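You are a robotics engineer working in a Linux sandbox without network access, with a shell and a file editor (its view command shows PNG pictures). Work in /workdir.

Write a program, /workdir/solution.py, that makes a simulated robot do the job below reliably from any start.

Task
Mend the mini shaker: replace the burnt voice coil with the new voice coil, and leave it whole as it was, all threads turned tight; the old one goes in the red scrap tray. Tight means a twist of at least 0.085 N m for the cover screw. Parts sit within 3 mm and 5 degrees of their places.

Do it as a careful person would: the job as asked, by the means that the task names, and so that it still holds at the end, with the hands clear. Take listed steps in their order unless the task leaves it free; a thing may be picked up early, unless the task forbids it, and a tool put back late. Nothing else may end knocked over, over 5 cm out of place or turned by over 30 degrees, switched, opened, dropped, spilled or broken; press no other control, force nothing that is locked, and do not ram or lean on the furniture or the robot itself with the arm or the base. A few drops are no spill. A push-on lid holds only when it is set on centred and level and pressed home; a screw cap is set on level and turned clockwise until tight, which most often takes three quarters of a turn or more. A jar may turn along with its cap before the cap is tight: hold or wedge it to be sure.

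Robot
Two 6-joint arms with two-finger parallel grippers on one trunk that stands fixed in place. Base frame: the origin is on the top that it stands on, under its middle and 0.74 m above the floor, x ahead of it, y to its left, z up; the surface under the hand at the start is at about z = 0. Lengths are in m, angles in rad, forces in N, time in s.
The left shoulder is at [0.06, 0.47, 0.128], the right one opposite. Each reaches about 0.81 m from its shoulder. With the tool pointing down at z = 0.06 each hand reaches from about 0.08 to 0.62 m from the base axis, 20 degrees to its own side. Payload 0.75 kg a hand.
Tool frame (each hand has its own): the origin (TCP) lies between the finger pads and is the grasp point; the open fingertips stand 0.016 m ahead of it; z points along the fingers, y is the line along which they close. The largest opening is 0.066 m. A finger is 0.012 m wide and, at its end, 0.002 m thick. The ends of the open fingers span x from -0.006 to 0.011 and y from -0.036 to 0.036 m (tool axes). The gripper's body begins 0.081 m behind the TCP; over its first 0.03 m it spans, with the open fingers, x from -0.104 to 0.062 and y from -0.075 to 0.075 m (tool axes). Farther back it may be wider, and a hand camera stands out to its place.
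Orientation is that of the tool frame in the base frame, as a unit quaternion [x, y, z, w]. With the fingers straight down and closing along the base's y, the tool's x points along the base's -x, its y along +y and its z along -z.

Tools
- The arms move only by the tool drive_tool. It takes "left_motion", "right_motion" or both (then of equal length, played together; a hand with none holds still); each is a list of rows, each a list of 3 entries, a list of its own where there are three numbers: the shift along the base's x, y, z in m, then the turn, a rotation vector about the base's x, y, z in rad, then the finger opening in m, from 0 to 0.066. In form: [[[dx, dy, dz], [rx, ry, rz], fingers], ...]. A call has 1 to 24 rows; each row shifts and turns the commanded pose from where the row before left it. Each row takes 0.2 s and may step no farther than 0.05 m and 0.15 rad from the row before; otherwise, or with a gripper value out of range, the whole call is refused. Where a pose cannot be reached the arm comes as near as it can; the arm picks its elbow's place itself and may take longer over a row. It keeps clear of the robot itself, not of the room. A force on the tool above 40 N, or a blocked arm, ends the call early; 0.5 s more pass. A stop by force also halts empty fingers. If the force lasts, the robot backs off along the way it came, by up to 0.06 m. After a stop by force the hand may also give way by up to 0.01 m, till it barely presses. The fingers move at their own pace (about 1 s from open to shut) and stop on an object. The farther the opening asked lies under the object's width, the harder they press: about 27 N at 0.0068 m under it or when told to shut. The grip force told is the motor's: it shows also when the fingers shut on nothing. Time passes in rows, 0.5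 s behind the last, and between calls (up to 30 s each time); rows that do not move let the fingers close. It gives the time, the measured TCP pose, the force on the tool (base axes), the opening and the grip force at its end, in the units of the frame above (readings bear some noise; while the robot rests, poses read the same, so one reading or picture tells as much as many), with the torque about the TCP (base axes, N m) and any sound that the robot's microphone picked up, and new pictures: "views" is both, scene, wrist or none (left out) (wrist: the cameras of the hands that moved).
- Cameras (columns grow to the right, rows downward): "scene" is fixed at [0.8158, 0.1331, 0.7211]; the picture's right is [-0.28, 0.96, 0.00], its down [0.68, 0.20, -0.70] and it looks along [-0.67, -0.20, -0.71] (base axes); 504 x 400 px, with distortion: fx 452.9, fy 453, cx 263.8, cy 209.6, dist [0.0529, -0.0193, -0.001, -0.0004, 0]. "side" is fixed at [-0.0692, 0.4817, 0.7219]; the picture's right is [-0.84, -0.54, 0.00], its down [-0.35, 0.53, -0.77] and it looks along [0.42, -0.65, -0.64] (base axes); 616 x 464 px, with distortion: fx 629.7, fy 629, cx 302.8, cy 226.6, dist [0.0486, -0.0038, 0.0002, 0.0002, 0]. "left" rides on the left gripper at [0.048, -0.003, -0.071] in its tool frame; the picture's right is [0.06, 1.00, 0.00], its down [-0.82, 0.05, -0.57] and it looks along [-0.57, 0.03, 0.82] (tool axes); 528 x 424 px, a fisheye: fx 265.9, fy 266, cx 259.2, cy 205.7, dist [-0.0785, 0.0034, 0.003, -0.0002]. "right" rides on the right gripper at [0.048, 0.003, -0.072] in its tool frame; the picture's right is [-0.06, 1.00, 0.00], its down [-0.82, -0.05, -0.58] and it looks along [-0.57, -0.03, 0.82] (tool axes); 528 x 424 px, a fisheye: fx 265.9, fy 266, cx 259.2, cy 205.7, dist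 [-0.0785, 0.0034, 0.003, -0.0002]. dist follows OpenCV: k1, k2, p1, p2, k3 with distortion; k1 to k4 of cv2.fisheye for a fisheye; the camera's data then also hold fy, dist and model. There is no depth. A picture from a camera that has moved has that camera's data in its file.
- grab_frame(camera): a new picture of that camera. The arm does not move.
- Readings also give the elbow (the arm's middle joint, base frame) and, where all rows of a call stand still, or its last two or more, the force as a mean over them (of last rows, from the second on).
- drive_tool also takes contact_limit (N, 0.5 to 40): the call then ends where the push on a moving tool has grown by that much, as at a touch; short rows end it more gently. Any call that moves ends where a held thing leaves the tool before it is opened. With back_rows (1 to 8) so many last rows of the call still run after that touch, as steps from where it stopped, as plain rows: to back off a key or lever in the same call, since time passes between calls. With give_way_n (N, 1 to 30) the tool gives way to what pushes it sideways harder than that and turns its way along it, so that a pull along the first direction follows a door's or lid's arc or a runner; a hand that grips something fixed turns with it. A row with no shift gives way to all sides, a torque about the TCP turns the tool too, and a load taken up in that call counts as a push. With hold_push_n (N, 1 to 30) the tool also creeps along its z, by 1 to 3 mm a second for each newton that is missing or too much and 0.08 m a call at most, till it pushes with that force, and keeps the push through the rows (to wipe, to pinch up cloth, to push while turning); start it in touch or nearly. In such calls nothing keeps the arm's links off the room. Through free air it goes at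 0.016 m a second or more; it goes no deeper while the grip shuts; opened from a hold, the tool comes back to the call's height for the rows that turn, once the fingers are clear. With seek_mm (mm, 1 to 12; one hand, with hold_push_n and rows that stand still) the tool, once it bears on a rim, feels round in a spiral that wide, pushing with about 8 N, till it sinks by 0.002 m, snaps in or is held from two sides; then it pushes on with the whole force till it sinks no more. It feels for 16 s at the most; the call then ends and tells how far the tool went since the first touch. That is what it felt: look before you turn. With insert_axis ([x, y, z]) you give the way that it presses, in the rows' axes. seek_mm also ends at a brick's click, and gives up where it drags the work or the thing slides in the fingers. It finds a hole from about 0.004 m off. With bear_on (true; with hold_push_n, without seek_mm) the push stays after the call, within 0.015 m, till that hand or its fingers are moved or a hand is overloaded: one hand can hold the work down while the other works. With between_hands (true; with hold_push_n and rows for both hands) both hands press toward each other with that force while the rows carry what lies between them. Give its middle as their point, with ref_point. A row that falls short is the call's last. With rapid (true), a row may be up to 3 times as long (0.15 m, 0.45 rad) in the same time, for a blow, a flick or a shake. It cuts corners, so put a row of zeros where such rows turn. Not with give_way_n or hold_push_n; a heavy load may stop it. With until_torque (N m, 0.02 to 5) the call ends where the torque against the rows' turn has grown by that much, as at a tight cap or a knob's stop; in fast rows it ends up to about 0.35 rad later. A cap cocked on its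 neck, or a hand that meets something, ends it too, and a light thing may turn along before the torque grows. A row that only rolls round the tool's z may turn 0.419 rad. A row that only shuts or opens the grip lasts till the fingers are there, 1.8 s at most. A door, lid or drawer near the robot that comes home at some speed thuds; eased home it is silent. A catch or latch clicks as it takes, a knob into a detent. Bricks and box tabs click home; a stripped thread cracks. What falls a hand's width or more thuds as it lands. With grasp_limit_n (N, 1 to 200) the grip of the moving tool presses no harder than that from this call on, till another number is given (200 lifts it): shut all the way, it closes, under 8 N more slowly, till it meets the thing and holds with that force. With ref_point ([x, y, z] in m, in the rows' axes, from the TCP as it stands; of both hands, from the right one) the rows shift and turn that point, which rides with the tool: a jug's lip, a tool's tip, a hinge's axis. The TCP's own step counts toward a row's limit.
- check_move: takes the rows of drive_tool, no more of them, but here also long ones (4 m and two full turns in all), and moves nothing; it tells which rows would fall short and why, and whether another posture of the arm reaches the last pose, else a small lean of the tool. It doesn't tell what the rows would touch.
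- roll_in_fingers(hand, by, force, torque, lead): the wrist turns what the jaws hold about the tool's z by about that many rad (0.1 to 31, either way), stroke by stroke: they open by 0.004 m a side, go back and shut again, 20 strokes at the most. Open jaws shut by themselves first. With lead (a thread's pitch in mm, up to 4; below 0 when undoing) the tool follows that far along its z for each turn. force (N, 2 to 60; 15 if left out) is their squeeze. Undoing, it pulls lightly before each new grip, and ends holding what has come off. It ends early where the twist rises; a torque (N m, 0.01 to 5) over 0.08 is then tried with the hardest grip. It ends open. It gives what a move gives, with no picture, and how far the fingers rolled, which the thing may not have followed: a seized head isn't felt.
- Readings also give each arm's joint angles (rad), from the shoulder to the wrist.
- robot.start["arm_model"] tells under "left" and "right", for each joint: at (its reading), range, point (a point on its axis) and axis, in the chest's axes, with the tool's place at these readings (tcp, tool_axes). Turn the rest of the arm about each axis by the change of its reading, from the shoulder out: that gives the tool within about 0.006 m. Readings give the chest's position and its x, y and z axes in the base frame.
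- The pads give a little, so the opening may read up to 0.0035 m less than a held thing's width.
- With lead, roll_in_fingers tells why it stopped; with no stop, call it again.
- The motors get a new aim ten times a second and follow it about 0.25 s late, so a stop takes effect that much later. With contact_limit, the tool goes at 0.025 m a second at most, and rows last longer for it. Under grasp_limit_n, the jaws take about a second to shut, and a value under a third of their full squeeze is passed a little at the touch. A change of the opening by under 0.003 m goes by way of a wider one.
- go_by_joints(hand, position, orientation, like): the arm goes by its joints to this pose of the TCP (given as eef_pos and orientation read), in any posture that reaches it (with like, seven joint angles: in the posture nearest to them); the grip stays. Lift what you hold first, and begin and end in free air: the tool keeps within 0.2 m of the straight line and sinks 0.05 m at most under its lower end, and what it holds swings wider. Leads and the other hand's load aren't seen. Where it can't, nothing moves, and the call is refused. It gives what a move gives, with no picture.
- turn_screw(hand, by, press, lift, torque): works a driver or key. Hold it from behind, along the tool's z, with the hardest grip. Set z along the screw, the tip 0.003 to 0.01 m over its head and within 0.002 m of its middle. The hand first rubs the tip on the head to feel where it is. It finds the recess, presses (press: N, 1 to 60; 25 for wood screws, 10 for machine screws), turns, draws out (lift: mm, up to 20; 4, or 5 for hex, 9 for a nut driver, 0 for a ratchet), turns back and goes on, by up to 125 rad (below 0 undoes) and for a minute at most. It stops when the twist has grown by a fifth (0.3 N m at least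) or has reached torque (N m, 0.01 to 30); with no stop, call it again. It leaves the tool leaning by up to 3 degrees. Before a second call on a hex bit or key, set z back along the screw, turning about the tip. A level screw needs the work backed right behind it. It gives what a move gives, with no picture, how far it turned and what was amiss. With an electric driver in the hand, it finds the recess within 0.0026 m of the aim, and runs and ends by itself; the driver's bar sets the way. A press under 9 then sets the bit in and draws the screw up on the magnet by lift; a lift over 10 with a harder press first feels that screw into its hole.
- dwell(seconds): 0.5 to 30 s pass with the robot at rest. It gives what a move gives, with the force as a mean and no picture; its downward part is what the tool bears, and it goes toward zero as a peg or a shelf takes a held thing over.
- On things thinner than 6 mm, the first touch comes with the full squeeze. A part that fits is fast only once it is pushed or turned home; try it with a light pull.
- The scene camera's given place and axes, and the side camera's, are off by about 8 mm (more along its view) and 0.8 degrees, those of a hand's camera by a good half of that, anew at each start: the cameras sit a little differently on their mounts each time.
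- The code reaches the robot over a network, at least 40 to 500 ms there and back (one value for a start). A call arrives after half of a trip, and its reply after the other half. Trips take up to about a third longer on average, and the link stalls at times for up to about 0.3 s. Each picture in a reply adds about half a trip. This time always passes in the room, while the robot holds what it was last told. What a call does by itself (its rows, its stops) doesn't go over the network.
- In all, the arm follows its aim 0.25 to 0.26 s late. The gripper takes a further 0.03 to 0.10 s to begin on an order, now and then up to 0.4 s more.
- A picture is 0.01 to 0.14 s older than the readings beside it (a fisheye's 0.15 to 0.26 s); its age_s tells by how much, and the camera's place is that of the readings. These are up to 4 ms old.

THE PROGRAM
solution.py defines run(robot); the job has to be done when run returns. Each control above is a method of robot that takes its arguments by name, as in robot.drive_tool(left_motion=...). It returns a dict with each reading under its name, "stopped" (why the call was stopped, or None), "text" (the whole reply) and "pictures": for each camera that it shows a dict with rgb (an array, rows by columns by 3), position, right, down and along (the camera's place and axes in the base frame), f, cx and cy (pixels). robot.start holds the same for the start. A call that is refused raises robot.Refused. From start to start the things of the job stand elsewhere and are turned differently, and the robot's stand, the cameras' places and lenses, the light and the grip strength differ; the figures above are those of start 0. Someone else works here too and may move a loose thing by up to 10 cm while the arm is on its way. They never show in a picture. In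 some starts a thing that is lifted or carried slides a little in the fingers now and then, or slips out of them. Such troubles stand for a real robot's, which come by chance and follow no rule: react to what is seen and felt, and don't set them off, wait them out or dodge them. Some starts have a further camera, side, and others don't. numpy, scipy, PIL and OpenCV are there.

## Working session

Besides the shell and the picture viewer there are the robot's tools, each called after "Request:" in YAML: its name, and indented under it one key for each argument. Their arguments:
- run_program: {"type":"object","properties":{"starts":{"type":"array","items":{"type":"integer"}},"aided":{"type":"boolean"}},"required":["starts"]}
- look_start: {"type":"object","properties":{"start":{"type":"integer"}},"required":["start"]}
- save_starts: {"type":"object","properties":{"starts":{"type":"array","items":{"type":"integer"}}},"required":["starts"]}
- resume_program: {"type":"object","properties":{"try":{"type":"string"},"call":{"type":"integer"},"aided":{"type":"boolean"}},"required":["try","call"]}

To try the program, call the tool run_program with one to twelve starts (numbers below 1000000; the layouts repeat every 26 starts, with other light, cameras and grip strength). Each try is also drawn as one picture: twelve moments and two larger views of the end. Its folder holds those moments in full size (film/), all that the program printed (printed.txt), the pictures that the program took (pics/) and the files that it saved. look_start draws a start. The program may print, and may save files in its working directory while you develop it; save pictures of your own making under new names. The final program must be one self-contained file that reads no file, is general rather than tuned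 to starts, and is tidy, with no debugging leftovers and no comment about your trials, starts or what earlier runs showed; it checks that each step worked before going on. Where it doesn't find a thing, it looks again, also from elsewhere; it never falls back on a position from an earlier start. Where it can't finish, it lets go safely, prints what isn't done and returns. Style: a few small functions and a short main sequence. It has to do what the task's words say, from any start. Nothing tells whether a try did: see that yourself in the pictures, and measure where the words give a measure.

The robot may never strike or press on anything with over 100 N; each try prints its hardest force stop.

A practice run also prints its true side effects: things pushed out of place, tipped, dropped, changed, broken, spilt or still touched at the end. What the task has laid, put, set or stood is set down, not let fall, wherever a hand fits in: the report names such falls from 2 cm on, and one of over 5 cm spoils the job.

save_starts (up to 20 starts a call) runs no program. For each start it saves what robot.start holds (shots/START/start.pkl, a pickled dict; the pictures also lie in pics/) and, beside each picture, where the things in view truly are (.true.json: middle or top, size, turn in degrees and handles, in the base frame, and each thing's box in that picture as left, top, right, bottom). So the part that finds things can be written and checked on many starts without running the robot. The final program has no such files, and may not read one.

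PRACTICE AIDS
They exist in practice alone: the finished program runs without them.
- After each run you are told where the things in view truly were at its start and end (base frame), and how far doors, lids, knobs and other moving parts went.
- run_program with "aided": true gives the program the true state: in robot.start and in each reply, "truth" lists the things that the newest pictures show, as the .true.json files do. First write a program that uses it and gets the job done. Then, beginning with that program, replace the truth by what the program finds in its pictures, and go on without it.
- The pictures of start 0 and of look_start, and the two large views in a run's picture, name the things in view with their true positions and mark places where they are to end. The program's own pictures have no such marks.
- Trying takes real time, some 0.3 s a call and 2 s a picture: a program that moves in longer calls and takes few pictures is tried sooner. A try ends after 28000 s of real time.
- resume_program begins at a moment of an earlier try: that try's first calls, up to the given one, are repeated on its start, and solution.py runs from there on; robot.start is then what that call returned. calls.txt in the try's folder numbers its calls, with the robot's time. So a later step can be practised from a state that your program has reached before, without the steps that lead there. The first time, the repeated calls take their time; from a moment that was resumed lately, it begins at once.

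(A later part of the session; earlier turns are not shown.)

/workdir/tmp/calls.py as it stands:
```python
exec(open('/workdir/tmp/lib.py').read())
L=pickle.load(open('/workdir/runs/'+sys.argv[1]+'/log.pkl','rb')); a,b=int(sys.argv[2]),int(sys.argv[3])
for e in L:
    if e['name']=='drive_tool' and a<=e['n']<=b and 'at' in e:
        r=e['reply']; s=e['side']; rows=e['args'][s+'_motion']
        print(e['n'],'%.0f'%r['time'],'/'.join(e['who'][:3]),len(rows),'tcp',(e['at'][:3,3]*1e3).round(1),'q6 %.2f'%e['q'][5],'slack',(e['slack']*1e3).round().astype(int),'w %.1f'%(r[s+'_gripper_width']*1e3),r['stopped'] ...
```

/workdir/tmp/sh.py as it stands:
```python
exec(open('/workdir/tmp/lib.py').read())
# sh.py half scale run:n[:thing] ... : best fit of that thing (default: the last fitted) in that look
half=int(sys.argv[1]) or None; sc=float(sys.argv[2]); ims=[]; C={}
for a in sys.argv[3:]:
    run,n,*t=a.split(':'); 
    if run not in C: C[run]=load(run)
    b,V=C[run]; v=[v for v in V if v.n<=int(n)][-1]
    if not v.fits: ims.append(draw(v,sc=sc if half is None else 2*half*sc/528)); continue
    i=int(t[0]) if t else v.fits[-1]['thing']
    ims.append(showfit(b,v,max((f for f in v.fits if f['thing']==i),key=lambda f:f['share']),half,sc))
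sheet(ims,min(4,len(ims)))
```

Request:
run_program:
  starts: [64,65,66,67,68,69,70,71,72,74,75,76]

```text
start 64: the program ran to its end; ended at 1415 s after 889 calls; force stops 0; side effects: none; picture: runs/045_start64/film.png
truly, at the start (base frame, m): mini shaker body middle [0.248, -0.021, 0.038], turned -132.0 degrees; new voice coil middle [0.318, -0.291, 0.039], turned 15.0 degrees; flexure ring middle [0.248, -0.021, 0.072], turned -132.0 degrees; shaker cover middle [0.248, -0.021, 0.079], turned -132.0 degrees; cover screw middle [0.277, 0.011, 0.07], turned -132.0 degrees; cover screw middle [0.218, -0.054, 0.07], turned -132.0 degrees; burnt voice coil middle [0.248, -0.021, 0.074], turned -132.0 degrees; red scrap tray top [0.294, 0.246, 0.004], turned -63.0 degrees; red scrap tray middle [0.294, 0.246, 0.015], turned -63.0 degrees; shaker leaflet middle [0.571, -0.078, 0.133], turned -92.0 degrees; t-handle hex key middle [0.332, -0.347, 0.059], turned -6.0 degrees; spares board middle [0.317, -0.305, 0.02], turned -96.0 degrees; blue shop towel middle [0.3, 0.438, 0.016], its own corners [[0.311, 0.476, 0.001], [0.379, 0.433, 0.019], [0.353, 0.453, 0.019], [0.179, 0.484, 0.001]], 29% lying open; red shop towel middle [0.57, 0.306, 0.023], its own corners [[0.642, 0.294, 0.011], [0.627, 0.224, 0.001], [0.598, 0.249, 0.02], [0.526, 0.405, 0.001]], 21% lying open
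truly, at the end (base frame, m): mini shaker body middle [0.247, -0.011, 0.038], turned -123.0 degrees; new voice coil middle [0.246, -0.01, 0.074], turned 54.0 degrees; flexure ring middle [0.247, -0.01, 0.072], turned -122.0 degrees; shaker cover middle [0.246, -0.011, 0.079], turned -123.0 degrees; cover screw middle [0.27, 0.026, 0.07], turned -25.0 degrees; cover screw middle [0.223, -0.048, 0.07], turned 23.0 degrees; burnt voice coil middle [0.295, 0.246, 0.035], turned -103.0 degrees; red scrap tray top [0.294, 0.246, 0.004], turned -63.0 degrees; t-handle hex key middle [0.33, -0.347, 0.059], turned -5.0 degrees; blue shop towel middle [0.3, 0.438, 0.016], its own corners [[0.311, 0.476, 0.001], [0.379, 0.433, 0.019], [0.353, 0.453, 0.019], [0.179, 0.484, 0.001]], 29% lying open; spares board middle [0.315, -0.306, 0.02], turned -97.0 degrees; red plug middle [0.169, -0.572, 0.007], turned 90.0 degrees; red scrap tray middle [0.294, 0.246, 0.015], turned -63.0 degrees; yellow plug middle [0.169, -0.596, 0.007], turned 90.0 degrees; green plug middle [0.169, -0.62, 0.007], turned 90.0 degrees; blue plug middle [0.169, -0.64, 0.007], turned -90.0 degrees
The shaker is mended.

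start 65: the program ran to its end; ended at 1179 s after 767 calls; force stops 0; side effects: none; picture: runs/045_start65/film.png
truly, at the start (base frame, m): mini shaker body middle [0.204, -0.058, 0.038], turned -49.0 degrees; new voice coil middle [0.335, 0.005, 0.031], turned -169.0 degrees; flexure ring middle [0.204, -0.058, 0.072], turned -49.0 degrees; shaker cover middle [0.204, -0.058, 0.079], turned -49.0 degrees; cover screw middle [0.175, -0.024, 0.07], turned -49.0 degrees; cover screw middle [0.232, -0.091, 0.07], turned -49.0 degrees; burnt voice coil middle [0.204, -0.058, 0.074], turned -49.0 degrees; red scrap tray top [0.358, 0.337, 0.004], turned -105.0 degrees; t-handle hex key middle [0.378, -0.318, 0.059], turned 15.0 degrees; spares board middle [0.348, -0.285, 0.02], turned -75.0 degrees; shaker leaflet middle [0.557, 0.048, 0.133], turned -94.0 degrees; red scrap tray middle [0.358, 0.337, 0.015], turned -105.0 degrees; orange t-shirt middle [0.571, -0.327, 0.03], its own corners (two of the hem, then the upper outer ends) [[0.539, -0.338, 0.009], [0.565, -0.345, 0.001], [0.629, -0.413, 0.001], [0.544, -0.227, 0.002]], the middle of its top edge [0.614, -0.31, 0.002], 22% lying open; red lead middle [0.412, -0.471, 0.003]; red shop towel middle [0.57, 0.406, 0.023], its own corners [[0.642, 0.394, 0.011], [0.627, 0.324, 0.001], [0.599, 0.349, 0.02], [0.526, 0.505, 0.001]], 21% lying open; yellow lead middle [0.412, -0.494, 0.003]
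truly, at the end (base frame, m): mini shaker body middle [0.201, -0.06, 0.038], turned -50.0 degrees; new voice coil middle [0.202, -0.06, 0.074], turned -159.0 degrees; flexure ring middle [0.202, -0.06, 0.072], turned -51.0 degrees; shaker cover middle [0.202, -0.06, 0.079], turned -51.0 degrees; cover screw middle [0.173, -0.026, 0.07], turned 66.0 degrees; cover screw middle [0.229, -0.094, 0.07], turned 71.0 degrees; burnt voice coil middle [0.359, 0.337, 0.035], turned 4.0 degrees; red scrap tray top [0.358, 0.337, 0.004], turned -105.0 degrees; t-handle hex key middle [0.378, -0.318, 0.059], turned 15.0 degrees; red plug middle [0.169, -0.472, 0.007], turned 90.0 degrees; yellow plug middle [0.169, -0.496, 0.007], turned 90.0 degrees; green plug middle [0.169, -0.52, 0.007], turned 90.0 degrees; blue plug middle [0.169, -0.54, 0.007], turned -90.0 degrees; red scrap tray middle [0.358, 0.337, 0.015], turned -105.0 degrees; white plug middle [0.169, -0.568, 0.007], turned 90.0 degrees; blue shop towel middle [0.3, 0.538, 0.016], its own corners [[0.311, 0.576, 0.001], [0.379, 0.533, 0.019], [0.353, 0.553, 0.019], [0.179, 0.584, 0.001]], 29% lying open
The shaker is mended.

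start 66: the program ran to its end; ended at 1357 s after 854 calls; force stops 0; side effects: none; picture: runs/045_start66/film.png
truly, at the start (base frame, m): mini shaker body middle [0.292, 0.062, 0.038], turned -55.0 degrees; new voice coil middle [0.304, -0.184, 0.031], turned 146.0 degrees; shaker cover middle [0.292, 0.062, 0.079], turned -55.0 degrees; cover screw middle [0.267, 0.099, 0.07], turned -55.0 degrees; cover screw middle [0.318, 0.026, 0.07], turned -55.0 degrees; burnt voice coil middle [0.292, 0.062, 0.074], turned -55.0 degrees; red scrap tray top [0.353, 0.246, 0.004], turned -86.0 degrees; t-handle hex key middle [0.359, -0.421, 0.059], turned 17.0 degrees; spares board middle [0.329, -0.388, 0.02], turned -73.0 degrees; red lead middle [0.462, -0.57, 0.003]; yellow lead middle [0.462, -0.594, 0.003]; blue shop towel middle [0.35, 0.438, 0.016], its own corners [[0.361, 0.476, 0.001], [0.429, 0.433, 0.019], [0.403, 0.454, 0.019], [0.228, 0.484, 0.001]], 29% lying open; green lead middle [0.462, -0.618, 0.003]; blue lead middle [0.462, -0.642, 0.003]; red plug middle [0.219, -0.572, 0.007], turned 90.0 degrees; orange t-shirt middle [0.621, -0.427, 0.03], its own corners (two of the hem, then the upper outer ends) [[0.589, -0.438, 0.009], [0.615, -0.445, 0.001], [0.679, -0.513, 0.001], [0.594, -0.327, 0.002]], the middle of its top edge [0.665, -0.41, 0.002], 22% lying open
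truly, at the end (base frame, m): mini shaker body middle [0.291, 0.065, 0.038], turned -56.0 degrees; new voice coil middle [0.29, 0.065, 0.074], turned 167.0 degrees; flexure ring middle [0.29, 0.065, 0.072], turned -55.0 degrees; shaker cover middle [0.291, 0.065, 0.079], turned -56.0 degrees; cover screw middle [0.266, 0.102, 0.07], turned 87.0 degrees; cover screw middle [0.315, 0.029, 0.07], turned 76.0 degrees; burnt voice coil middle [0.356, 0.244, 0.035], turned -29.0 degrees; red scrap tray top [0.353, 0.246, 0.004], turned -86.0 degrees; t-handle hex key middle [0.358, -0.421, 0.059], turned 15.0 degrees; spares board middle [0.329, -0.388, 0.02], turned -73.0 degrees; blue shop towel middle [0.35, 0.438, 0.016], its own corners [[0.361, 0.476, 0.001], [0.429, 0.433, 0.019], [0.403, 0.454, 0.019], [0.228, 0.484, 0.001]], 29% lying open; red plug middle [0.219, -0.572, 0.007], turned 90.0 degrees; yellow plug middle [0.219, -0.596, 0.007], turned 90.0 degrees; red scrap tray middle [0.353, 0.246, 0.015], turned -86.0 degrees; green plug middle [0.219, -0.62, 0.007], turned 90.0 degrees; blue plug middle [0.219, -0.64, 0.007], turned -90.0 degrees
The shaker is mended.

start 67: the program ran to its end; ended at 1127 s after 746 calls; force stops 0; side effects: none; picture: runs/045_start67/film.png
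truly, at the start (base frame, m): mini shaker body middle [0.37, -0.158, 0.038], turned -120.0 degrees; new voice coil middle [0.412, -0.323, 0.039], turned -119.0 degrees; flexure ring middle [0.37, -0.158, 0.072], turned -120.0 degrees; shaker cover middle [0.37, -0.158, 0.079], turned -120.0 degrees; cover screw middle [0.392, -0.119, 0.07], turned -120.0 degrees; cover screw middle [0.348, -0.196, 0.07], turned -120.0 degrees; burnt voice coil middle [0.37, -0.158, 0.074], turned -120.0 degrees; red scrap tray top [0.388, 0.056, 0.004], turned -50.0 degrees; red scrap tray middle [0.388, 0.056, 0.015], turned -50.0 degrees; t-handle hex key middle [0.425, -0.414, 0.059], turned 37.0 degrees; shaker leaflet middle [0.605, 0.004, 0.133], turned -93.0 degrees; spares board middle [0.385, -0.394, 0.02], turned -53.0 degrees
truly, at the end (base frame, m): mini shaker body middle [0.37, -0.156, 0.038], turned -121.0 degrees; new voice coil middle [0.37, -0.157, 0.074], turned -95.0 degrees; flexure ring middle [0.37, -0.157, 0.072], turned -120.0 degrees; shaker cover middle [0.37, -0.156, 0.079], turned -121.0 degrees; cover screw middle [0.393, -0.119, 0.07], turned -51.0 degrees; cover screw middle [0.348, -0.194, 0.07], turned -26.0 degrees; burnt voice coil middle [0.394, 0.058, 0.035], turned -108.0 degrees; red scrap tray top [0.388, 0.056, 0.004], turned -50.0 degrees; t-handle hex key middle [0.425, -0.415, 0.059], turned 36.0 degrees; blue shop towel middle [0.35, 0.438, 0.016], its own corners [[0.361, 0.476, 0.001], [0.429, 0.432, 0.019], [0.403, 0.453, 0.019], [0.229, 0.484, 0.001]], 29% lying open; red plug middle [0.219, -0.572, 0.007], turned 90.0 degrees; spares board middle [0.386, -0.394, 0.02], turned -53.0 degrees; yellow plug middle [0.219, -0.596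, 0.007], turned 90.0 degrees; green plug middle [0.219, -0.62, 0.007], turned 90.0 degrees; blue plug middle [0.219, -0.64, 0.007], turned -90.0 degrees; white plug middle [0.219, -0.668, 0.007], turned 90.0 degrees
The shaker is mended.

start 68: the program ran to its end; ended at 1417 s after 920 calls; force stops 0; side effects: none; picture: runs/045_start68/film.png
truly, at the start (base frame, m): mini shaker body middle [0.214, 0.053, 0.038], turned -140.0 degrees; new voice coil middle [0.216, -0.22, 0.031], turned 170.0 degrees; flexure ring middle [0.214, 0.053, 0.072], turned -140.0 degrees; shaker cover middle [0.214, 0.053, 0.079], turned -140.0 degrees; cover screw middle [0.248, 0.081, 0.07], turned -140.0 degrees; cover screw middle [0.18, 0.024, 0.07], turned -140.0 degrees; burnt voice coil middle [0.214, 0.053, 0.074], turned -140.0 degrees; red scrap tray top [0.325, 0.249, 0.004], turned -97.0 degrees; shaker leaflet middle [0.542, 0.004, 0.133], turned -91.0 degrees; blue shop towel middle [0.3, 0.438, 0.016], its own corners [[0.311, 0.476, 0.001], [0.379, 0.433, 0.019], [0.353, 0.453, 0.019], [0.179, 0.484, 0.001]], 29% lying open; red scrap tray middle [0.325, 0.249, 0.015], turned -97.0 degrees; red shop towel middle [0.57, 0.306, 0.023], its own corners [[0.642, 0.294, 0.011], [0.627, 0.224, 0.001], [0.598, 0.249, 0.02], [0.526, 0.405, 0.001]], 21% lying open; spares board middle [0.329, -0.388, 0.02], turned -118.0 degrees
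truly, at the end (base frame, m): mini shaker body middle [0.212, 0.054, 0.038], turned -138.0 degrees; new voice coil middle [0.213, 0.054, 0.074], turned -180.0 degrees; flexure ring middle [0.213, 0.054, 0.072], turned -138.0 degrees; shaker cover middle [0.213, 0.053, 0.079], turned -137.0 degrees; cover screw middle [0.245, 0.083, 0.07], turned -31.0 degrees; cover screw middle [0.18, 0.024, 0.07], turned -69.0 degrees; burnt voice coil middle [0.327, 0.248, 0.035], turned -113.0 degrees; red scrap tray top [0.325, 0.249, 0.004], turned -97.0 degrees; t-handle hex key middle [0.328, -0.433, 0.059], turned -28.0 degrees; blue shop towel middle [0.3, 0.438, 0.016], its own corners [[0.311, 0.476, 0.001], [0.379, 0.433, 0.019], [0.353, 0.453, 0.019], [0.179, 0.484, 0.001]], 29% lying open; spares board middle [0.329, -0.388, 0.02], turned -118.0 degrees; red plug middle [0.169, -0.572, 0.007], turned 90.0 degrees; yellow plug middle [0.169, -0.596, 0.007], turned 90.0 degrees; red scrap tray middle [0.325, 0.249, 0.015], turned -97.0 degrees; green plug middle [0.169, -0.62, 0.007], turned 90.0 degrees; blue plug middle [0.169, -0.64, 0.007], turned -90.0 degrees
The shaker is mended.

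start 69: the program ran to its end; ended at 1216 s after 764 calls; force stops 0; side effects: none; picture: runs/045_start69/film.png
truly, at the start (base frame, m): mini shaker body middle [0.291, -0.087, 0.038], turned -93.0 degrees; new voice coil middle [0.433, -0.319, 0.031], turned 120.0 degrees; flexure ring middle [0.291, -0.087, 0.072], turned -93.0 degrees; shaker cover middle [0.291, -0.087, 0.079], turned -93.0 degrees; cover screw middle [0.293, -0.043, 0.07], turned -93.0 degrees; cover screw middle [0.289, -0.131, 0.07], turned -93.0 degrees; burnt voice coil middle [0.291, -0.087, 0.074], turned -93.0 degrees; red scrap tray top [0.378, 0.216, 0.004], turned -95.0 degrees; red scrap tray middle [0.378, 0.216, 0.015], turned -95.0 degrees; t-handle hex key middle [0.336, -0.439, 0.059], turned -13.0 degrees; spares board middle [0.326, -0.395, 0.02], turned -103.0 degrees; shaker leaflet middle [0.584, -0.004, 0.133], turned -85.0 degrees; blue shop towel middle [0.35, 0.438, 0.016], its own corners [[0.361, 0.476, 0.001], [0.429, 0.432, 0.019], [0.403, 0.453, 0.019], [0.229, 0.484, 0.001]], 29% lying open; orange t-shirt middle [0.621, -0.427, 0.03], its own corners (two of the hem, then the upper outer ends) [[0.589, -0.438, 0.009], [0.614, -0.445, 0.001], [0.679, -0.513, 0.001], [0.594, -0.327, 0.002]], the middle of its top edge [0.664, -0.41, 0.002], 22% lying open; red shop towel middle [0.62, 0.306, 0.023], its own corners [[0.692, 0.294, 0.011], [0.677, 0.224, 0.001], [0.648, 0.249, 0.02], [0.576, 0.405, 0.001]], 21% lying open; red lead middle [0.462, -0.571, 0.003]
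truly, at the end (base frame, m): mini shaker body middle [0.29, -0.087, 0.038], turned -93.0 degrees; new voice coil middle [0.29, -0.087, 0.074], turned 165.0 degrees; flexure ring middle [0.291, -0.087, 0.072], turned -94.0 degrees; shaker cover middle [0.291, -0.086, 0.079], turned -93.0 degrees; cover screw middle [0.293, -0.043, 0.07], turned 11.0 degrees; cover screw middle [0.288, -0.131, 0.07], turned 52.0 degrees; burnt voice coil middle [0.381, 0.216, 0.035], turned -57.0 degrees; red scrap tray top [0.378, 0.216, 0.004], turned -95.0 degrees; t-handle hex key middle [0.339, -0.439, 0.059], turned -13.0 degrees; spares board middle [0.327, -0.395, 0.02], turned -103.0 degrees; blue shop towel middle [0.35, 0.438, 0.016], its own corners [[0.361, 0.476, 0.001], [0.429, 0.432, 0.019], [0.403, 0.453, 0.019], [0.229, 0.484, 0.001]], 29% lying open; red plug middle [0.219, -0.572, 0.007], turned 90.0 degrees; yellow plug middle [0.219, -0.596, 0.007], turned 90.0 degrees; green plug middle [0.219, -0.62, 0.007], turned 90.0 degrees; blue plug middle [0.219, -0.64, 0.007], turned -90.0 degrees; red scrap tray middle [0.378, 0.216, 0.015], turned -95.0 degrees
The shaker is mended.

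start 70: the program ran to its end; ended at 1166 s after 776 calls; force stops 0; side effects: none; picture: runs/045_start70/film.png
truly, at the start (base frame, m): mini shaker body middle [0.394, -0.131, 0.038], turned -113.0 degrees; new voice coil middle [0.276, 0.032, 0.031], turned 0.0 degrees; flexure ring middle [0.394, -0.131, 0.072], turned -113.0 degrees; shaker cover middle [0.394, -0.131, 0.079], turned -113.0 degrees; cover screw middle [0.412, -0.09, 0.07], turned -113.0 degrees; cover screw middle [0.377, -0.171, 0.07], turned -113.0 degrees; burnt voice coil middle [0.394, -0.131, 0.074], turned -113.0 degrees; red scrap tray top [0.39, 0.211, 0.004], turned -91.0 degrees; t-handle hex key middle [0.401, -0.367, 0.059], turned 5.0 degrees; red scrap tray middle [0.39, 0.211, 0.015], turned -91.0 degrees; spares board middle [0.377, -0.329, 0.02], turned -85.0 degrees; shaker leaflet middle [0.603, -0.033, 0.133], turned -87.0 degrees; red shop towel middle [0.62, 0.306, 0.023], its own corners [[0.692, 0.294, 0.011], [0.677, 0.224, 0.001], [0.648, 0.249, 0.02], [0.576, 0.406, 0.001]], 21% lying open; blue shop towel middle [0.35, 0.438, 0.016], its own corners [[0.361, 0.476, 0.001], [0.429, 0.433, 0.019], [0.403, 0.454, 0.019], [0.228, 0.484, 0.001]], 29% lying open; orange t-shirt middle [0.621, -0.427, 0.03], its own corners (two of the hem, then the upper outer ends) [[0.589, -0.438, 0.009], [0.615, -0.445, 0.001], [0.679, -0.513, 0.001], [0.594, -0.327, 0.002]], the middle of its top edge [0.665, -0.41, 0.002], 22% lying open
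truly, at the end (base frame, m): mini shaker body middle [0.396, -0.131, 0.038], turned -113.0 degrees; new voice coil middle [0.396, -0.13, 0.074], turned -24.0 degrees; flexure ring middle [0.396, -0.13, 0.072], turned -113.0 degrees; shaker cover middle [0.396, -0.13, 0.079], turned -113.0 degrees; cover screw middle [0.413, -0.09, 0.07], turned 23.0 degrees; cover screw middle [0.379, -0.171, 0.07], turned 24.0 degrees; burnt voice coil middle [0.392, 0.211, 0.035], turned -37.0 degrees; red scrap tray top [0.39, 0.211, 0.004], turned -91.0 degrees; t-handle hex key middle [0.397, -0.369, 0.059], turned 4.0 degrees; blue shop towel middle [0.35, 0.438, 0.016], its own corners [[0.361, 0.476, 0.001], [0.429, 0.433, 0.019], [0.403, 0.454, 0.019], [0.228, 0.484, 0.001]], 29% lying open; red plug middle [0.219, -0.572, 0.007], turned 90.0 degrees; spares board middle [0.376, -0.33, 0.02], turned -86.0 degrees; yellow plug middle [0.219, -0.596, 0.007], turned 90.0 degrees; green plug middle [0.219, -0.62, 0.007], turned 90.0 degrees; blue plug middle [0.219, -0.64, 0.007], turned -90.0 degrees; red scrap tray middle [0.39, 0.211, 0.015], turned -91.0 degrees
The shaker is mended.

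start 71: the program ran to its end; ended at 1288 s after 759 calls; force stops 0; side effects: none; picture: runs/045_start71/film.png
truly, at the start (base frame, m): mini shaker body middle [0.323, -0.108, 0.038], turned -50.0 degrees; new voice coil middle [0.221, 0.098, 0.031], turned -98.0 degrees; flexure ring middle [0.323, -0.108, 0.072], turned -50.0 degrees; shaker cover middle [0.323, -0.108, 0.079], turned -50.0 degrees; cover screw middle [0.294, -0.074, 0.07], turned -50.0 degrees; cover screw middle [0.351, -0.142, 0.07], turned -50.0 degrees; burnt voice coil middle [0.323, -0.108, 0.074], turned -50.0 degrees; red scrap tray top [0.338, 0.122, 0.004], turned -117.0 degrees; t-handle hex key middle [0.346, -0.367, 0.059], turned -3.0 degrees; red scrap tray middle [0.338, 0.122, 0.015], turned -117.0 degrees; spares board middle [0.329, -0.326, 0.02], turned -93.0 degrees; shaker leaflet middle [0.562, 0.028, 0.133], turned -89.0 degrees; orange t-shirt middle [0.571, -0.377, 0.03], its own corners (two of the hem, then the upper outer ends) [[0.539, -0.388, 0.009], [0.564, -0.395, 0.001], [0.629, -0.463, 0.001], [0.544, -0.277, 0.002]], the middle of its top edge [0.614, -0.36, 0.002], 22% lying open; red lead middle [0.412, -0.521, 0.003]; yellow lead middle [0.412, -0.544, 0.003]; green lead middle [0.412, -0.568, 0.003]
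truly, at the end (base frame, m): mini shaker body middle [0.322, -0.108, 0.038], turned -50.0 degrees; new voice coil middle [0.322, -0.108, 0.074], turned -116.0 degrees; flexure ring middle [0.322, -0.108, 0.072], turned -50.0 degrees; shaker cover middle [0.322, -0.108, 0.079], turned -50.0 degrees; cover screw middle [0.294, -0.075, 0.07], turned 64.0 degrees; cover screw middle [0.35, -0.142, 0.07], turned 103.0 degrees; burnt voice coil middle [0.34, 0.121, 0.035], turned -36.0 degrees; red scrap tray top [0.338, 0.121, 0.004], turned -118.0 degrees; t-handle hex key middle [0.345, -0.369, 0.059], turned -4.0 degrees; red plug middle [0.169, -0.522, 0.007], turned 90.0 degrees; blue shop towel middle [0.3, 0.488, 0.016], its own corners [[0.311, 0.526, 0.001], [0.379, 0.483, 0.019], [0.353, 0.503, 0.019], [0.179, 0.534, 0.001]], 29% lying open; spares board middle [0.327, -0.327, 0.02], turned -94.0 degrees; yellow plug middle [0.169, -0.546, 0.007], turned 90.0 degrees; green plug middle [0.169, -0.57, 0.007], turned 90.0 degrees; blue plug middle [0.169, -0.59, 0.007], turned -90.0 degrees; white plug middle [0.169, -0.618, 0.007], turned 90.0 degrees
The shaker is mended.

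start 72: the program ran to its end; ended at 1216 s after 805 calls; force stops 0; side effects: none; picture: runs/045_start72/film.png
truly, at the start (base frame, m): mini shaker body middle [0.279, -0.042, 0.038], turned -117.0 degrees; new voice coil middle [0.296, -0.345, 0.039], turned 61.0 degrees; flexure ring middle [0.279, -0.042, 0.072], turned -117.0 degrees; shaker cover middle [0.279, -0.042, 0.079], turned -117.0 degrees; cover screw middle [0.299, -0.003, 0.07], turned -117.0 degrees; cover screw middle [0.259, -0.081, 0.07], turned -117.0 degrees; burnt voice coil middle [0.279, -0.042, 0.074], turned -117.0 degrees; red scrap tray top [0.352, 0.203, 0.004], turned -115.0 degrees; red scrap tray middle [0.352, 0.203, 0.015], turned -115.0 degrees; blue shop towel middle [0.35, 0.438, 0.016], its own corners [[0.361, 0.476, 0.001], [0.429, 0.432, 0.019], [0.403, 0.453, 0.019], [0.229, 0.484, 0.001]], 29% lying open; t-handle hex key middle [0.37, -0.405, 0.059], turned 0.0 degrees; spares board middle [0.35, -0.365, 0.02], turned -90.0 degrees; red shop towel middle [0.62, 0.306, 0.023], its own corners [[0.692, 0.294, 0.011], [0.677, 0.224, 0.001], [0.648, 0.249, 0.02], [0.576, 0.405, 0.001]], 21% lying open; shaker leaflet middle [0.617, -0.054, 0.133], turned -91.0 degrees
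truly, at the end (base frame, m): mini shaker body middle [0.278, -0.045, 0.038], turned -117.0 degrees; new voice coil middle [0.278, -0.045, 0.074], turned 98.0 degrees; shaker cover middle [0.278, -0.045, 0.079], turned -117.0 degrees; cover screw middle [0.298, -0.006, 0.07], turned -38.0 degrees; cover screw middle [0.258, -0.084, 0.07], turned 27.0 degrees; burnt voice coil middle [0.353, 0.201, 0.035], turned -91.0 degrees; red scrap tray top [0.352, 0.202, 0.004], turned -115.0 degrees; t-handle hex key middle [0.373, -0.403, 0.059], turned 1.0 degrees; spares board middle [0.353, -0.364, 0.02], turned -88.0 degrees; blue shop towel middle [0.35, 0.438, 0.016], its own corners [[0.361, 0.476, 0.001], [0.429, 0.432, 0.019], [0.403, 0.453, 0.019], [0.229, 0.484, 0.001]], 29% lying open; red plug middle [0.219, -0.572, 0.007], turned 90.0 degrees; yellow plug middle [0.219, -0.596, 0.007], turned 90.0 degrees; green plug middle [0.219, -0.62, 0.007], turned 90.0 degrees; blue plug middle [0.219, -0.64, 0.007], turned -90.0 degrees; red scrap tray middle [0.352, 0.202, 0.015], turned -115.0 degrees; white plug middle [0.219, -0.668, 0.007], turned 90.0 degrees
The shaker is mended.

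start 74: the program ran to its end; ended at 957 s after 582 calls; force stops 0; side effects: none; picture: runs/045_start74/film.png
truly, at the start (base frame, m): mini shaker body middle [0.216, -0.008, 0.038], turned -49.0 degrees; new voice coil middle [0.171, -0.324, 0.031], turned -127.0 degrees; flexure ring middle [0.216, -0.008, 0.072], turned -49.0 degrees; shaker cover middle [0.216, -0.008, 0.079], turned -49.0 degrees; cover screw middle [0.187, 0.025, 0.07], turned -49.0 degrees; cover screw middle [0.245, -0.041, 0.07], turned -49.0 degrees; burnt voice coil middle [0.216, -0.008, 0.074], turned -49.0 degrees; red scrap tray top [0.361, 0.217, 0.004], turned -81.0 degrees; red scrap tray middle [0.361, 0.217, 0.015], turned -81.0 degrees; shaker leaflet middle [0.56, -0.092, 0.133], turned -91.0 degrees; t-handle hex key middle [0.352, -0.364, 0.059], turned -13.0 degrees; blue shop towel middle [0.3, 0.438, 0.016], its own corners [[0.311, 0.476, 0.001], [0.379, 0.433, 0.019], [0.353, 0.453, 0.019], [0.179, 0.484, 0.001]], 29% lying open; red shop towel middle [0.57, 0.306, 0.023], its own corners [[0.642, 0.294, 0.011], [0.627, 0.224, 0.001], [0.598, 0.249, 0.02], [0.526, 0.405, 0.001]], 21% lying open; spares board middle [0.342, -0.32, 0.02], turned -103.0 degrees; orange t-shirt middle [0.571, -0.427, 0.03], its own corners (two of the hem, then the upper outer ends) [[0.539, -0.438, 0.009], [0.564, -0.445, 0.001], [0.629, -0.513, 0.001], [0.544, -0.327, 0.002]], the middle of its top edge [0.614, -0.41, 0.002], 22% lying open
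truly, at the end (base frame, m): mini shaker body middle [0.216, -0.008, 0.038], turned -49.0 degrees; new voice coil middle [0.217, -0.008, 0.074], turned -105.0 degrees; flexure ring middle [0.217, -0.007, 0.072], turned -50.0 degrees; shaker cover middle [0.217, -0.008, 0.079], turned -49.0 degrees; cover screw middle [0.283, -0.15, 0.004], turned -92.0 degrees; cover screw middle [0.229, -0.034, 0.079], turned -88.0 degrees; burnt voice coil middle [0.362, 0.212, 0.035], turned -19.0 degrees; red scrap tray top [0.361, 0.217, 0.004], turned -81.0 degrees; t-handle hex key middle [0.352, -0.364, 0.059], turned -13.0 degrees; blue shop towel middle [0.3, 0.438, 0.016], its own corners [[0.311, 0.476, 0.001], [0.379, 0.433, 0.019], [0.353, 0.453, 0.019], [0.179, 0.484, 0.001]], 29% lying open; red plug middle [0.169, -0.572, 0.007], turned 90.0 degrees; spares board middle [0.342, -0.32, 0.02], turned -103.0 degrees; yellow plug middle [0.169, -0.596, 0.007], turned 90.0 degrees; green plug middle [0.169, -0.62, 0.007], turned 90.0 degrees; blue plug middle [0.169, -0.64, 0.007], turned -90.0 degrees; red scrap tray middle [0.361, 0.217, 0.015], turned -81.0 degrees
Not done: running the first screw in, running the second screw in, tightening the first screw, tightening the second screw, putting the key back.

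start 75: the program ran to its end; ended at 1880 s after 1278 calls; force stops 0; side effects: none; picture: runs/045_start75/film.png
truly, at the start (base frame, m): mini shaker body middle [0.339, 0.008, 0.038], turned -112.0 degrees; new voice coil middle [0.357, -0.221, 0.031], turned -171.0 degrees; flexure ring middle [0.339, 0.008, 0.072], turned -112.0 degrees; shaker cover middle [0.339, 0.008, 0.079], turned -112.0 degrees; cover screw middle [0.355, 0.049, 0.07], turned -112.0 degrees; cover screw middle [0.323, -0.032, 0.07], turned -112.0 degrees; burnt voice coil middle [0.339, 0.008, 0.074], turned -112.0 degrees; red scrap tray top [0.373, 0.235, 0.004], turned -89.0 degrees; red scrap tray middle [0.373, 0.235, 0.015], turned -89.0 degrees; shaker leaflet middle [0.609, -0.045, 0.133], turned -96.0 degrees; blue shop towel middle [0.35, 0.438, 0.016], its own corners [[0.361, 0.476, 0.001], [0.429, 0.432, 0.019], [0.403, 0.453, 0.019], [0.229, 0.484, 0.001]], 29% lying open; t-handle hex key middle [0.344, -0.449, 0.059], turned -31.0 degrees; spares board middle [0.347, -0.404, 0.02], turned -121.0 degrees; red shop towel middle [0.62, 0.306, 0.023], its own corners [[0.692, 0.294, 0.011], [0.677, 0.224, 0.001], [0.648, 0.249, 0.02], [0.576, 0.405, 0.001]], 21% lying open
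truly, at the end (base frame, m): mini shaker body middle [0.336, 0.011, 0.038], turned -107.0 degrees; new voice coil middle [0.336, 0.011, 0.074], turned -163.0 degrees; flexure ring middle [0.336, 0.01, 0.072], turned -107.0 degrees; shaker cover middle [0.336, 0.011, 0.079], turned -107.0 degrees; cover screw middle [0.349, 0.053, 0.07], turned 1.0 degrees; cover screw middle [0.323, -0.032, 0.07], turned -70.0 degrees; burnt voice coil middle [0.374, 0.232, 0.035], turned -85.0 degrees; red scrap tray top [0.373, 0.234, 0.004], turned -89.0 degrees; t-handle hex key middle [0.345, -0.448, 0.059], turned -31.0 degrees; blue shop towel middle [0.35, 0.438, 0.016], its own corners [[0.361, 0.476, 0.001], [0.429, 0.432, 0.019], [0.403, 0.453, 0.019], [0.229, 0.484, 0.001]], 29% lying open; spares board middle [0.347, -0.403, 0.02], turned -121.0 degrees; red plug middle [0.219, -0.572, 0.007], turned 90.0 degrees; yellow plug middle [0.219, -0.596, 0.007], turned 90.0 degrees; green plug middle [0.219, -0.62, 0.007], turned 90.0 degrees; red scrap tray middle [0.373, 0.234, 0.015], turned -89.0 degrees; blue plug middle [0.219, -0.64, 0.007], turned -90.0 degrees
The shaker is mended.

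start 76: the program ran to its end; ended at 1614 s after 1129 calls; force stops 0; side effects: none; picture: runs/045_start76/film.png
truly, at the start (base frame, m): mini shaker body middle [0.301, 0.054, 0.038], turned -76.0 degrees; new voice coil middle [0.195, -0.165, 0.031], turned 99.0 degrees; flexure ring middle [0.301, 0.054, 0.072], turned -76.0 degrees; shaker cover middle [0.301, 0.054, 0.079], turned -76.0 degrees; cover screw middle [0.29, 0.096, 0.07], turned -76.0 degrees; cover screw middle [0.312, 0.011, 0.07], turned -76.0 degrees; burnt voice coil middle [0.301, 0.054, 0.074], turned -76.0 degrees; red scrap tray top [0.314, 0.234, 0.004], turned -115.0 degrees; red scrap tray middle [0.314, 0.234, 0.015], turned -115.0 degrees; shaker leaflet middle [0.55, 0.036, 0.133], turned -83.0 degrees; blue shop towel middle [0.3, 0.488, 0.016], its own corners [[0.311, 0.526, 0.001], [0.379, 0.483, 0.019], [0.353, 0.503, 0.019], [0.179, 0.534, 0.001]], 29% lying open; t-handle hex key middle [0.352, -0.346, 0.059], turned 8.0 degrees; red shop towel middle [0.57, 0.356, 0.023], its own corners [[0.642, 0.344, 0.011], [0.627, 0.274, 0.001], [0.598, 0.299, 0.02], [0.526, 0.455, 0.001]], 21% lying open; spares board middle [0.326, -0.309, 0.02], turned -82.0 degrees
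truly, at the end (base frame, m): mini shaker body middle [0.301, 0.055, 0.038], turned -76.0 degrees; new voice coil middle [0.301, 0.055, 0.074], turned 104.0 degrees; flexure ring middle [0.3, 0.055, 0.072], turned -77.0 degrees; shaker cover middle [0.301, 0.055, 0.079], turned -77.0 degrees; cover screw middle [0.29, 0.097, 0.07], turned 80.0 degrees; cover screw middle [0.311, 0.012, 0.07], turned -45.0 degrees; burnt voice coil middle [0.314, 0.233, 0.035], turned -58.0 degrees; red scrap tray top [0.314, 0.234, 0.004], turned -115.0 degrees; t-handle hex key middle [0.354, -0.345, 0.059], turned 8.0 degrees; blue shop towel middle [0.3, 0.488, 0.016], its own corners [[0.311, 0.526, 0.001], [0.379, 0.483, 0.019], [0.353, 0.503, 0.019], [0.179, 0.534, 0.001]], 29% lying open; red plug middle [0.169, -0.522, 0.007], turned 90.0 degrees; spares board middle [0.328, -0.31, 0.02], turned -81.0 degrees; yellow plug middle [0.169, -0.546, 0.007], turned 90.0 degrees; green plug middle [0.169, -0.57, 0.007], turned 90.0 degrees; blue plug middle [0.169, -0.59, 0.007], turned -90.0 degrees; red scrap tray middle [0.314, 0.234, 0.015], turned -115.0 degrees
Not done: tightening the first screw, tightening the second screw, putting the key back.
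```

```bash
cd /workdir; cat tmp/tr.sh; bash tmp/tr.sh 045 2>&1 | cut -c1-190 | head -120
```

```text
#!/bin/bash
# tr.sh run [starts]: troubles, grouped
cd /workdir/runs; r=$1; shift
for d in $(if [ $# = 0 ]; then ls -d ${r}_start*; else for s in "$@"; do echo ${r}_start$s; done; fi); do echo -n "== $d: "
awk '/STEP/{if(sw)printf " sw%d",sw; if(lo>1)printf " lo%d",lo; sw=0; lo=0; st=$4; if(st>1)printf " |%s%s",st,$1; next} /SWING/{sw++; next} /lowered/{lo++; next} /PRINT Trouble/{sub(/.*Trouble: /,""); m=substr($0,1,60); next} /\]    in /{n=$1; sub(/.*   in /,""); gsub(/ > /,">"); k=m " @" $0; if(k==last)printf "*"; else printf "\n     %s %s",n,k; last=k; next} /Error/{printf "\n   %s",$0} END{print ""}' $d/say.txt; done
== 045_start64:  |2[53 |3[144 |4[223 |5[254 |6[283 |7[315 |8[362 |9[416 |10[461 |11[538 |12[602
     [662 the hex key has slipped in the fingers. @tighten>feel_tip>hover>check_hold* sw3 lo6 |13[753 sw2 lo5 |14[849 |15[885
== 045_start65:  |2[49 |3[126 |4[203 |5[234 |6[264 |7[295 lo2 |8[359 |9[413 |10[460 |11[549 |12[630 sw1 lo2 |13[685 sw1 lo3 |14[728 |15[763
== 045_start66:  |2[53 |3[131 |4[225 |5[257 |6[286 |7[320 |8[362 |9[417 |10[459 |11[526 |12[600 sw2 lo7 |13[728 sw1 lo2 |14[764 lo5 |15[850
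== 045_start67:  |2[53 |3[147 |4[228 |5[259 |6[290 |7[324 |8[364 |9[420 |10[467 |11[546 |12[620 sw1 lo2 |13[666 sw1 lo2 |14[711 |15[742
== 045_start68:  |2[61
     [80 a cover screw isn't in its hole. @undo>spin>gauge |3[165 |4[252 |5[282 |6[311 |7[342
     [384 the new coil has slipped in the fingers. @bring>transfer>put>sink>check_aim>check_hold* lo5 |8[485 |9[546 |10[587
     [636 a cover screw isn't in its hole. @run_in>spin>gauge |11[670 |12[743 sw1 lo2 |13[796
     [848 the hex key has slipped in the fingers. @tighten>feel_tip>hover>check_hold sw2 lo4 |14[879 |15[916
== 045_start69:  |2[49
     [70 a cover screw isn't in its hole. @undo>spin>gauge |3[148 |4[223 |5[255 |6[287 |7[320 |8[363 |9[414 |10[458 |11[529 |12[618 sw1 lo3 |13[675 sw1 lo4 |14[732 |15[760
== 045_start70:  |2[53 |3[145 |4[236 |5[269 |6[302 |7[337 |8[382 |9[442 |10[485 |11[569 |12[648 sw1 lo2 |13[695 sw1 lo2 |14[725 lo2 |15[772
== 045_start71:  |2[51 |3[140 |4[218 |5[252 |6[282 |7[319 |8[360 |9[416 |10[465 |11[543 |12[619 sw1 lo3 |13[682 sw1 lo2 |14[721 |15[755
== 045_start72:  |2[53 |3[157 |4[237 |5[271 |6[302 |7[336 lo3 |8[405 |9[457 |10[501 |11[578
     [639 the right hand was stopped in row 14 (right hand): the held  @run_in>spin>stroke>roll>send>drive |12[668 sw1 lo2 |13[718 sw1 lo4 |14[771 |15[801
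== 045_start74:  |2[51 |3[136 |4[230 |5[261 |6[292 |7[324 |8[368 |9[421
     [442 the cover has slipped in the fingers. @bring>transfer>pick>check_hold |10[491
     [500 a cover screw isn't in its hole. @run_in>spin>gauge******* |11[577
== 045_start75:  |2[53 |3[142 |4[232 |5[267 |6[301 |7[340 lo4 |8[422 |9[472 lo2 |10[532 |11[607 |12[682 sw2 lo23 |13[1020 sw3 lo16 |14[1233 lo2 |15[1274
== 045_start76:  |2[53 |3[138
     [163 the left hand was stopped in row 10 (left hand): the held th @undo>spin>stroke>roll>send>drive
     [182 the fingers have lost a cover screw. @undo>spin>stroke |4[264 |5[299 |6[330 |7[365 lo4 |8[456 |9[512 |10[565 |11[634 |12[711
     [747 the shaker has been moved. @tighten>check_aim******* sw3 lo17 |13[1071
     [1122 the hex key doesn't sit right. @withdraw>return_key>put
```

```bash
cd /workdir && grep -h SOUND runs/045_*/say.txt | cut -c1-80; for s in 64 65 66 67 68 69 70 71 72 75 76; do echo == $s; grep -A2 -E "SWING" runs/045_start$s/say.txt | grep -v "^--" | awk '/SWING/{h=$1" "$4$5$6} /tw /{t=$0} /  z /{print h, t, "| z",$2,$NF}' | tr -s ' ' | cut -c1-140; done
```

```text
== 64
[656 [-0.240.] tw -12 -5 1 7 4 -6 -2 -7 6 -4 -11 -12 -15 1 | z -1.4 -0.6
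[711 [-0.80.] tw -6 2 5 -3 -6 3 7 5 -2 -7 -9 -11 -12 2 -4 -7 -4 3 1 -7 2 | z -1.5 -0.4
[751 [0.241.] tw -4 -6 -10 -6 2 12 20 21 | z -1.4 -3.5
[808 [-0.80.] tw -12 -4 3 1 -11 -6 -3 9 -1 3 -11 -7 -4 -2 -7 -8 -12 -4 1 -3 3 | z -1.1 -0.6
[847 [0.1.]from tw -7 -10 -8 -7 3 0 3 10 9 22 27 | z -1.1 -2.2
== 65
[683 [-0.41.] tw -10 -4 -9 -8 -10 -4 -6 -3 -6 -7 -7 -16 -5 22 19 18 | z -1.8 -3.3
[726 [-0.161.] tw -6 -7 -13 -6 -1 -5 -4 -8 -2 18 7 20 21 | z -1.1 -2.9
== 66
[677 [-0.80.] tw -13 -2 7 -7 -9 -8 5 0 0 4 -9 -10 -8 -9 -10 -2 -12 -13 -6 -8 7 | z -0.5 -2.4
[726 [0.081.] tw -11 -3 1 -3 -7 -6 -1 7 20 22 | z -1.6 -3.3
[762 [0.1.]from tw -8 -11 4 -3 9 2 6 -3 16 24 28 | z -1.0 -1.4
== 67
[664 [0.161.] tw -11 4 -9 -5 -8 -6 -1 28 26 | z -1.6 -3.9
[709 [-0.41.] tw -16 -9 -7 -7 4 -7 -9 -6 -10 -7 -6 8 7 13 18 26 | z -0.6 -3.2
== 68
[794 [0.081.] tw 0 -1 1 -3 -2 -2 4 4 16 26 | z -1.3 -3.3
[841 [-0.80.] tw -8 -1 4 -5 -11 -9 -9 -12 4 -8 -5 -6 -12 -3 3 -7 2 9 -5 1 11 | z -0.3 -2.2
[877 [0.41.] tw -11 -1 -5 1 29 18 | z -3.9 -4.4
== 69
[673 [-0.081.] tw -6 -4 4 0 1 2 1 -2 -1 18 21 35 | z -1.4 -3.6
[730 [-0.321.] tw -9 6 8 0 -10 -9 5 -8 -4 -14 -6 -4 18 11 21 | z -1.1 -3.2
== 70
[693 [0.41.] tw 2 -13 -8 20 15 21 | z -3.9 -3.7
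[723 [0.481.] tw -7 1 8 29 21 | z -2.9 -3.1
== 71
[680 [-0.161.] tw -9 1 4 -2 5 -8 6 -4 -7 4 6 21 24 | z -1.0 -1.7
[719 [-0.321.] tw 3 -8 -6 8 -8 -3 -3 2 -11 -7 -3 1 14 8 26 | z -0.8 -2.5
== 72
[716 [0.081.] tw -6 -4 -1 -11 -9 1 -8 15 21 32 | z -1.1 -3.2
[769 [0.161.] tw 1 -7 -3 -2 -10 7 18 15 22 | z -3.4 -3.5
== 75
[834 [-0.80.] tw -5 5 2 -6 -7 -5 -9 0 -7 -1 -11 -6 -8 -8 -5 2 5 -7 -6 -10 -9 | z 1.0 1.9
[1018 [-0.241.] tw -8 4 3 0 4 2 -7 -4 -5 -9 0 24 20 36 | z -0.5 -1.8
[1131 [-0.160.] tw -2 -5 -1 -2 -4 -4 0 -4 -6 -7 -10 -1 -9 | z 2.1 2.7
[1181 [-0.80.] tw -5 -2 4 -9 -3 -10 7 -11 -8 7 6 -2 -2 1 -10 -6 0 3 -7 -4 1 | z -0.3 0.5
[1231 [-0.41.] tw -2 -3 -8 -11 -5 -8 6 -8 1 -5 -6 0 -12 8 16 21 | z -1.3 -2.7
== 76
[849 [-0.80.] tw -8 -9 2 -10 5 4 -8 0 9 -7 -9 -8 5 -7 -10 -6 -4 -1 -8 -5 6 | z -0.9 -3.8
[902 [-0.80.] tw 3 -5 -7 -5 7 5 5 4 5 4 -6 8 -9 0 -5 -7 -1 -10 4 10 2 | z -1.5 -7.1
[1048 [-0.80.] tw 4 -4 -8 -8 -8 -8 -4 -1 8 -9 -10 8 0 -11 -12 -1 -2 -6 -1 -6 0 | z -1.2 -5.3
```

```bash
cd /workdir && sed -n '/STEP 9/,/STEP 10/p' runs/045_start74/say.txt | cut -c1-150 | head -40; python3 tmp/calls.py 045_start74 436 446 | cut -c1-160; python3 tmp/sh.py 0 1 045_start74:442 045_start74:448 045_start74:500
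```

```text
[421 688] STEP 9 bring
[424 693]   fit cover 0.92 at [ 344.8 -144.6   12.2] yaw 110 tilt 0.4 moved [-0.2  0.2 -0.2 -0.2  0.2  0.1]
[424 693] sits cover -> False
[424 693] plan cover -> ('right', array([1.13, 0.  , 0.39]))
[426 696]   fit shaker 0.89 at [218.4  -6.   38.1] yaw 132 tilt 0.2 moved [ 0.1  0.  -0.3 -0.  -0.   0.1]
[428 700]   fit cover 0.92 at [ 344.9 -144.7   12.3] yaw 110 tilt 0.4 moved [ 0.1 -0.2  0.1  0.1  0.   0. ]
[431 703]   fit cover 0.91 at [ 344.8 -144.8   12.2] yaw 110 tilt 0.1 moved [-0.1 -0.1 -0.1  0.2 -0.2 -0. ]
[442 720] PRINT Trouble: the cover has slipped in the fingers.
[442 720]    in bring > transfer > pick > check_hold
[445 725] recover -> None
[448 728]   fit cover 0.14 at [ 347.5 -147.1   66.1] yaw 109 tilt 0.3 moved [ 1.8 -1.6  0.4 -0.3 -0.  -1. ]
[448 728]   fit cover 0.92 at [ 349.1 -148.2   12.1] yaw 108 tilt 0.2 moved [-0.   0.1  0.1 -0.2  0.1  2.5]
[448 728]   fit cover 0.61 at [ 349.1 -148.2   12.1] yaw 13 tilt 0.2 moved [-0.3  0.1  0.1 -0.2  0.1 -2.3]
[448 728]   fit cover 0.93 at [ 349.1 -148.2   12.1] yaw 108 tilt 0.2 moved [ -0.    0.1   0.1  -0.2   0.1 -12.5]
[448 728]   fit cover 0.61 at [ 349.1 -148.2   12.2] yaw 21 tilt 0.2 moved [-0.3 -0.   0.2 -0.2  0.1 -8.8]
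[448 728]   fit cover 0.53 at [ 349.1 -148.2   12.1] yaw 91 tilt 0.2 moved [-0.  -0.   0.1 -0.2  0.1  1.5]
[448 728]   fit cover 0.57 at [ 349.1 -148.2   12.1] yaw 4 tilt 0.3 moved [-0.2  0.1  0.1 -0.3 -0.   3.8]
[448 728]   fit cover 0.92 at [ 349.1 -148.2   12.1] yaw 108 tilt 0.3 moved [-0.   0.   0.  -0.1  0.  -0. ]
[450 733]   fit cover 0.92 at [ 349.2 -147.8   12.2] yaw 108 tilt 0.3 moved [ 0.2  0.4  0.1  0.  -0.   0.1]
[450 733] sits cover -> False
[450 733] plan cover -> ('right', array([1.09, 0.  , 0.43]))
[453 738]   fit shaker 0.89 at [218.6  -6.1  38. ] yaw 132 tilt 0.1 moved [ 0.2 -0.1 -0.  -0.1  0.  -0.1]
[455 742]   fit cover 0.92 at [ 349.1 -148.1   12.3] yaw 108 tilt 0.4 moved [-0.2 -0.3  0.1 -0.1  0.1 -0. ]
[458 746]   fit cover 0.92 at [ 348.6 -148.2   12.3] yaw 108 tilt 0.1 moved [-0.4 -0.1  0.   0.3 -0.1  0.1]
[465 756]   fit cover 0.77 at [ 350.3 -146.6   68.4] yaw 107 tilt 0.5 moved [-0.2 -0.4  0.1  0.   0.  -0.1]
[465 756] pick cover -> None
[469 762]   fit cover 0.90 at [219.7  -8.2 130.4] yaw 132 tilt 0.2 moved [ 0.  -0.   0.   0.2  0.  -0. ]
[469 762]   fit shaker 0.86 at [218.3  -5.7  39. ] yaw 132 tilt 0.5 moved [-0.3  0.3  1.   0.3 -0.2  0.2]
[471 765]   fit cover 0.95 at [220.   -7.4 103.6] yaw 132 tilt 0.4 moved [-0.  -0.  -0.  -0.1 -0.   0. ]
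[471 765]   fit shaker 0.87 at [218.5  -5.9  38.4] yaw 132 tilt 0.4 moved [ 0.2 -0.1 -0.6 -0.   0.1 -0.1]
[486 787] lowered from [-0.1  0.1 17.7] miss [-0.1 -0.1  0.2  0.3 -0.1 -0.3]
[488 788]   fit cover 0.94 at [218.2  -6.1  79.5] yaw 132 tilt 0.7 moved [ 0.  -0.  -0.  -0.1  0.1  0. ]
[488 788]   fit shaker 0.87 at [218.2  -6.1  38. ] yaw 132 tilt 0.3 moved [-0.3 -0.2 -0.4 -0.1  0.1 -0. ]
[488 788] sink cover -> None
[491 792]   fit cover 0.93 at [218.8  -6.1  78.7] yaw 132 tilt 0.1 moved [ 0.6  0.  -0.8 -0.6  0.4  0.1]
[491 792]   fit shaker 0.99 at [218.6  -6.   37.5] yaw 132 tilt 0.1 moved [ 0.4  0.1 -0.6 -0.2  0.   0. ]
[491 792] sits cover -> True
[491 792] KEPT 10 491
[491 792] STEP 10 run_in
436 712 move/settle/pick 4 tcp [ 346.6 -141.    28. ] q6 -0.22 slack [ 0 13  6 -2  0  1] w 54.0  
437 713 trim/settle/pick 3 tcp [ 346.6 -141.1   28.2] q6 -0.22 slack [-1  1  0  0  6 -2] w 54.0  
438 714 trim/settle/pick 3 tcp [ 346.1 -142.6   27.8] q6 -0.22 slack [ 1  0 -1  0  0 -1] w 54.0  
439 716 open_to/pick/transfer 1 tcp [ 346.1 -142.7   27.7] q6 -0.22 slack [ 1  0 -1  0  0  8] w 35.3  
440 718 move/pick/transfer 7 tcp [ 344.8 -143.3   46. ] q6 -0.23 slack [  0 -13 -14  -2   9  11] w 35.3  
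441 720 move/pick/transfer 7 tcp [ 346.7 -143.3   81.3] q6 -0.23 slack [ -1 -10  -7   2   2   3] w 5.3  
443 722 relax/recover/attempt 1 tcp [ 346.7 -143.2   81.5] q6 -0.23 slack [0 0 0 0 0 0] w 15.1  
444 724 move/recover/attempt 9 tcp [ 346.9 -143.4  134.2] q6 -0.22 slack [  0 -12  -4   2  -2  -2] w 15.1  
446 726 move/go/inspect 2 tcp [ 342.6 -144.5  137.7] q6 -0.22 slack [ -3  -7 -20  -3   6  -2] w 15.1  
```

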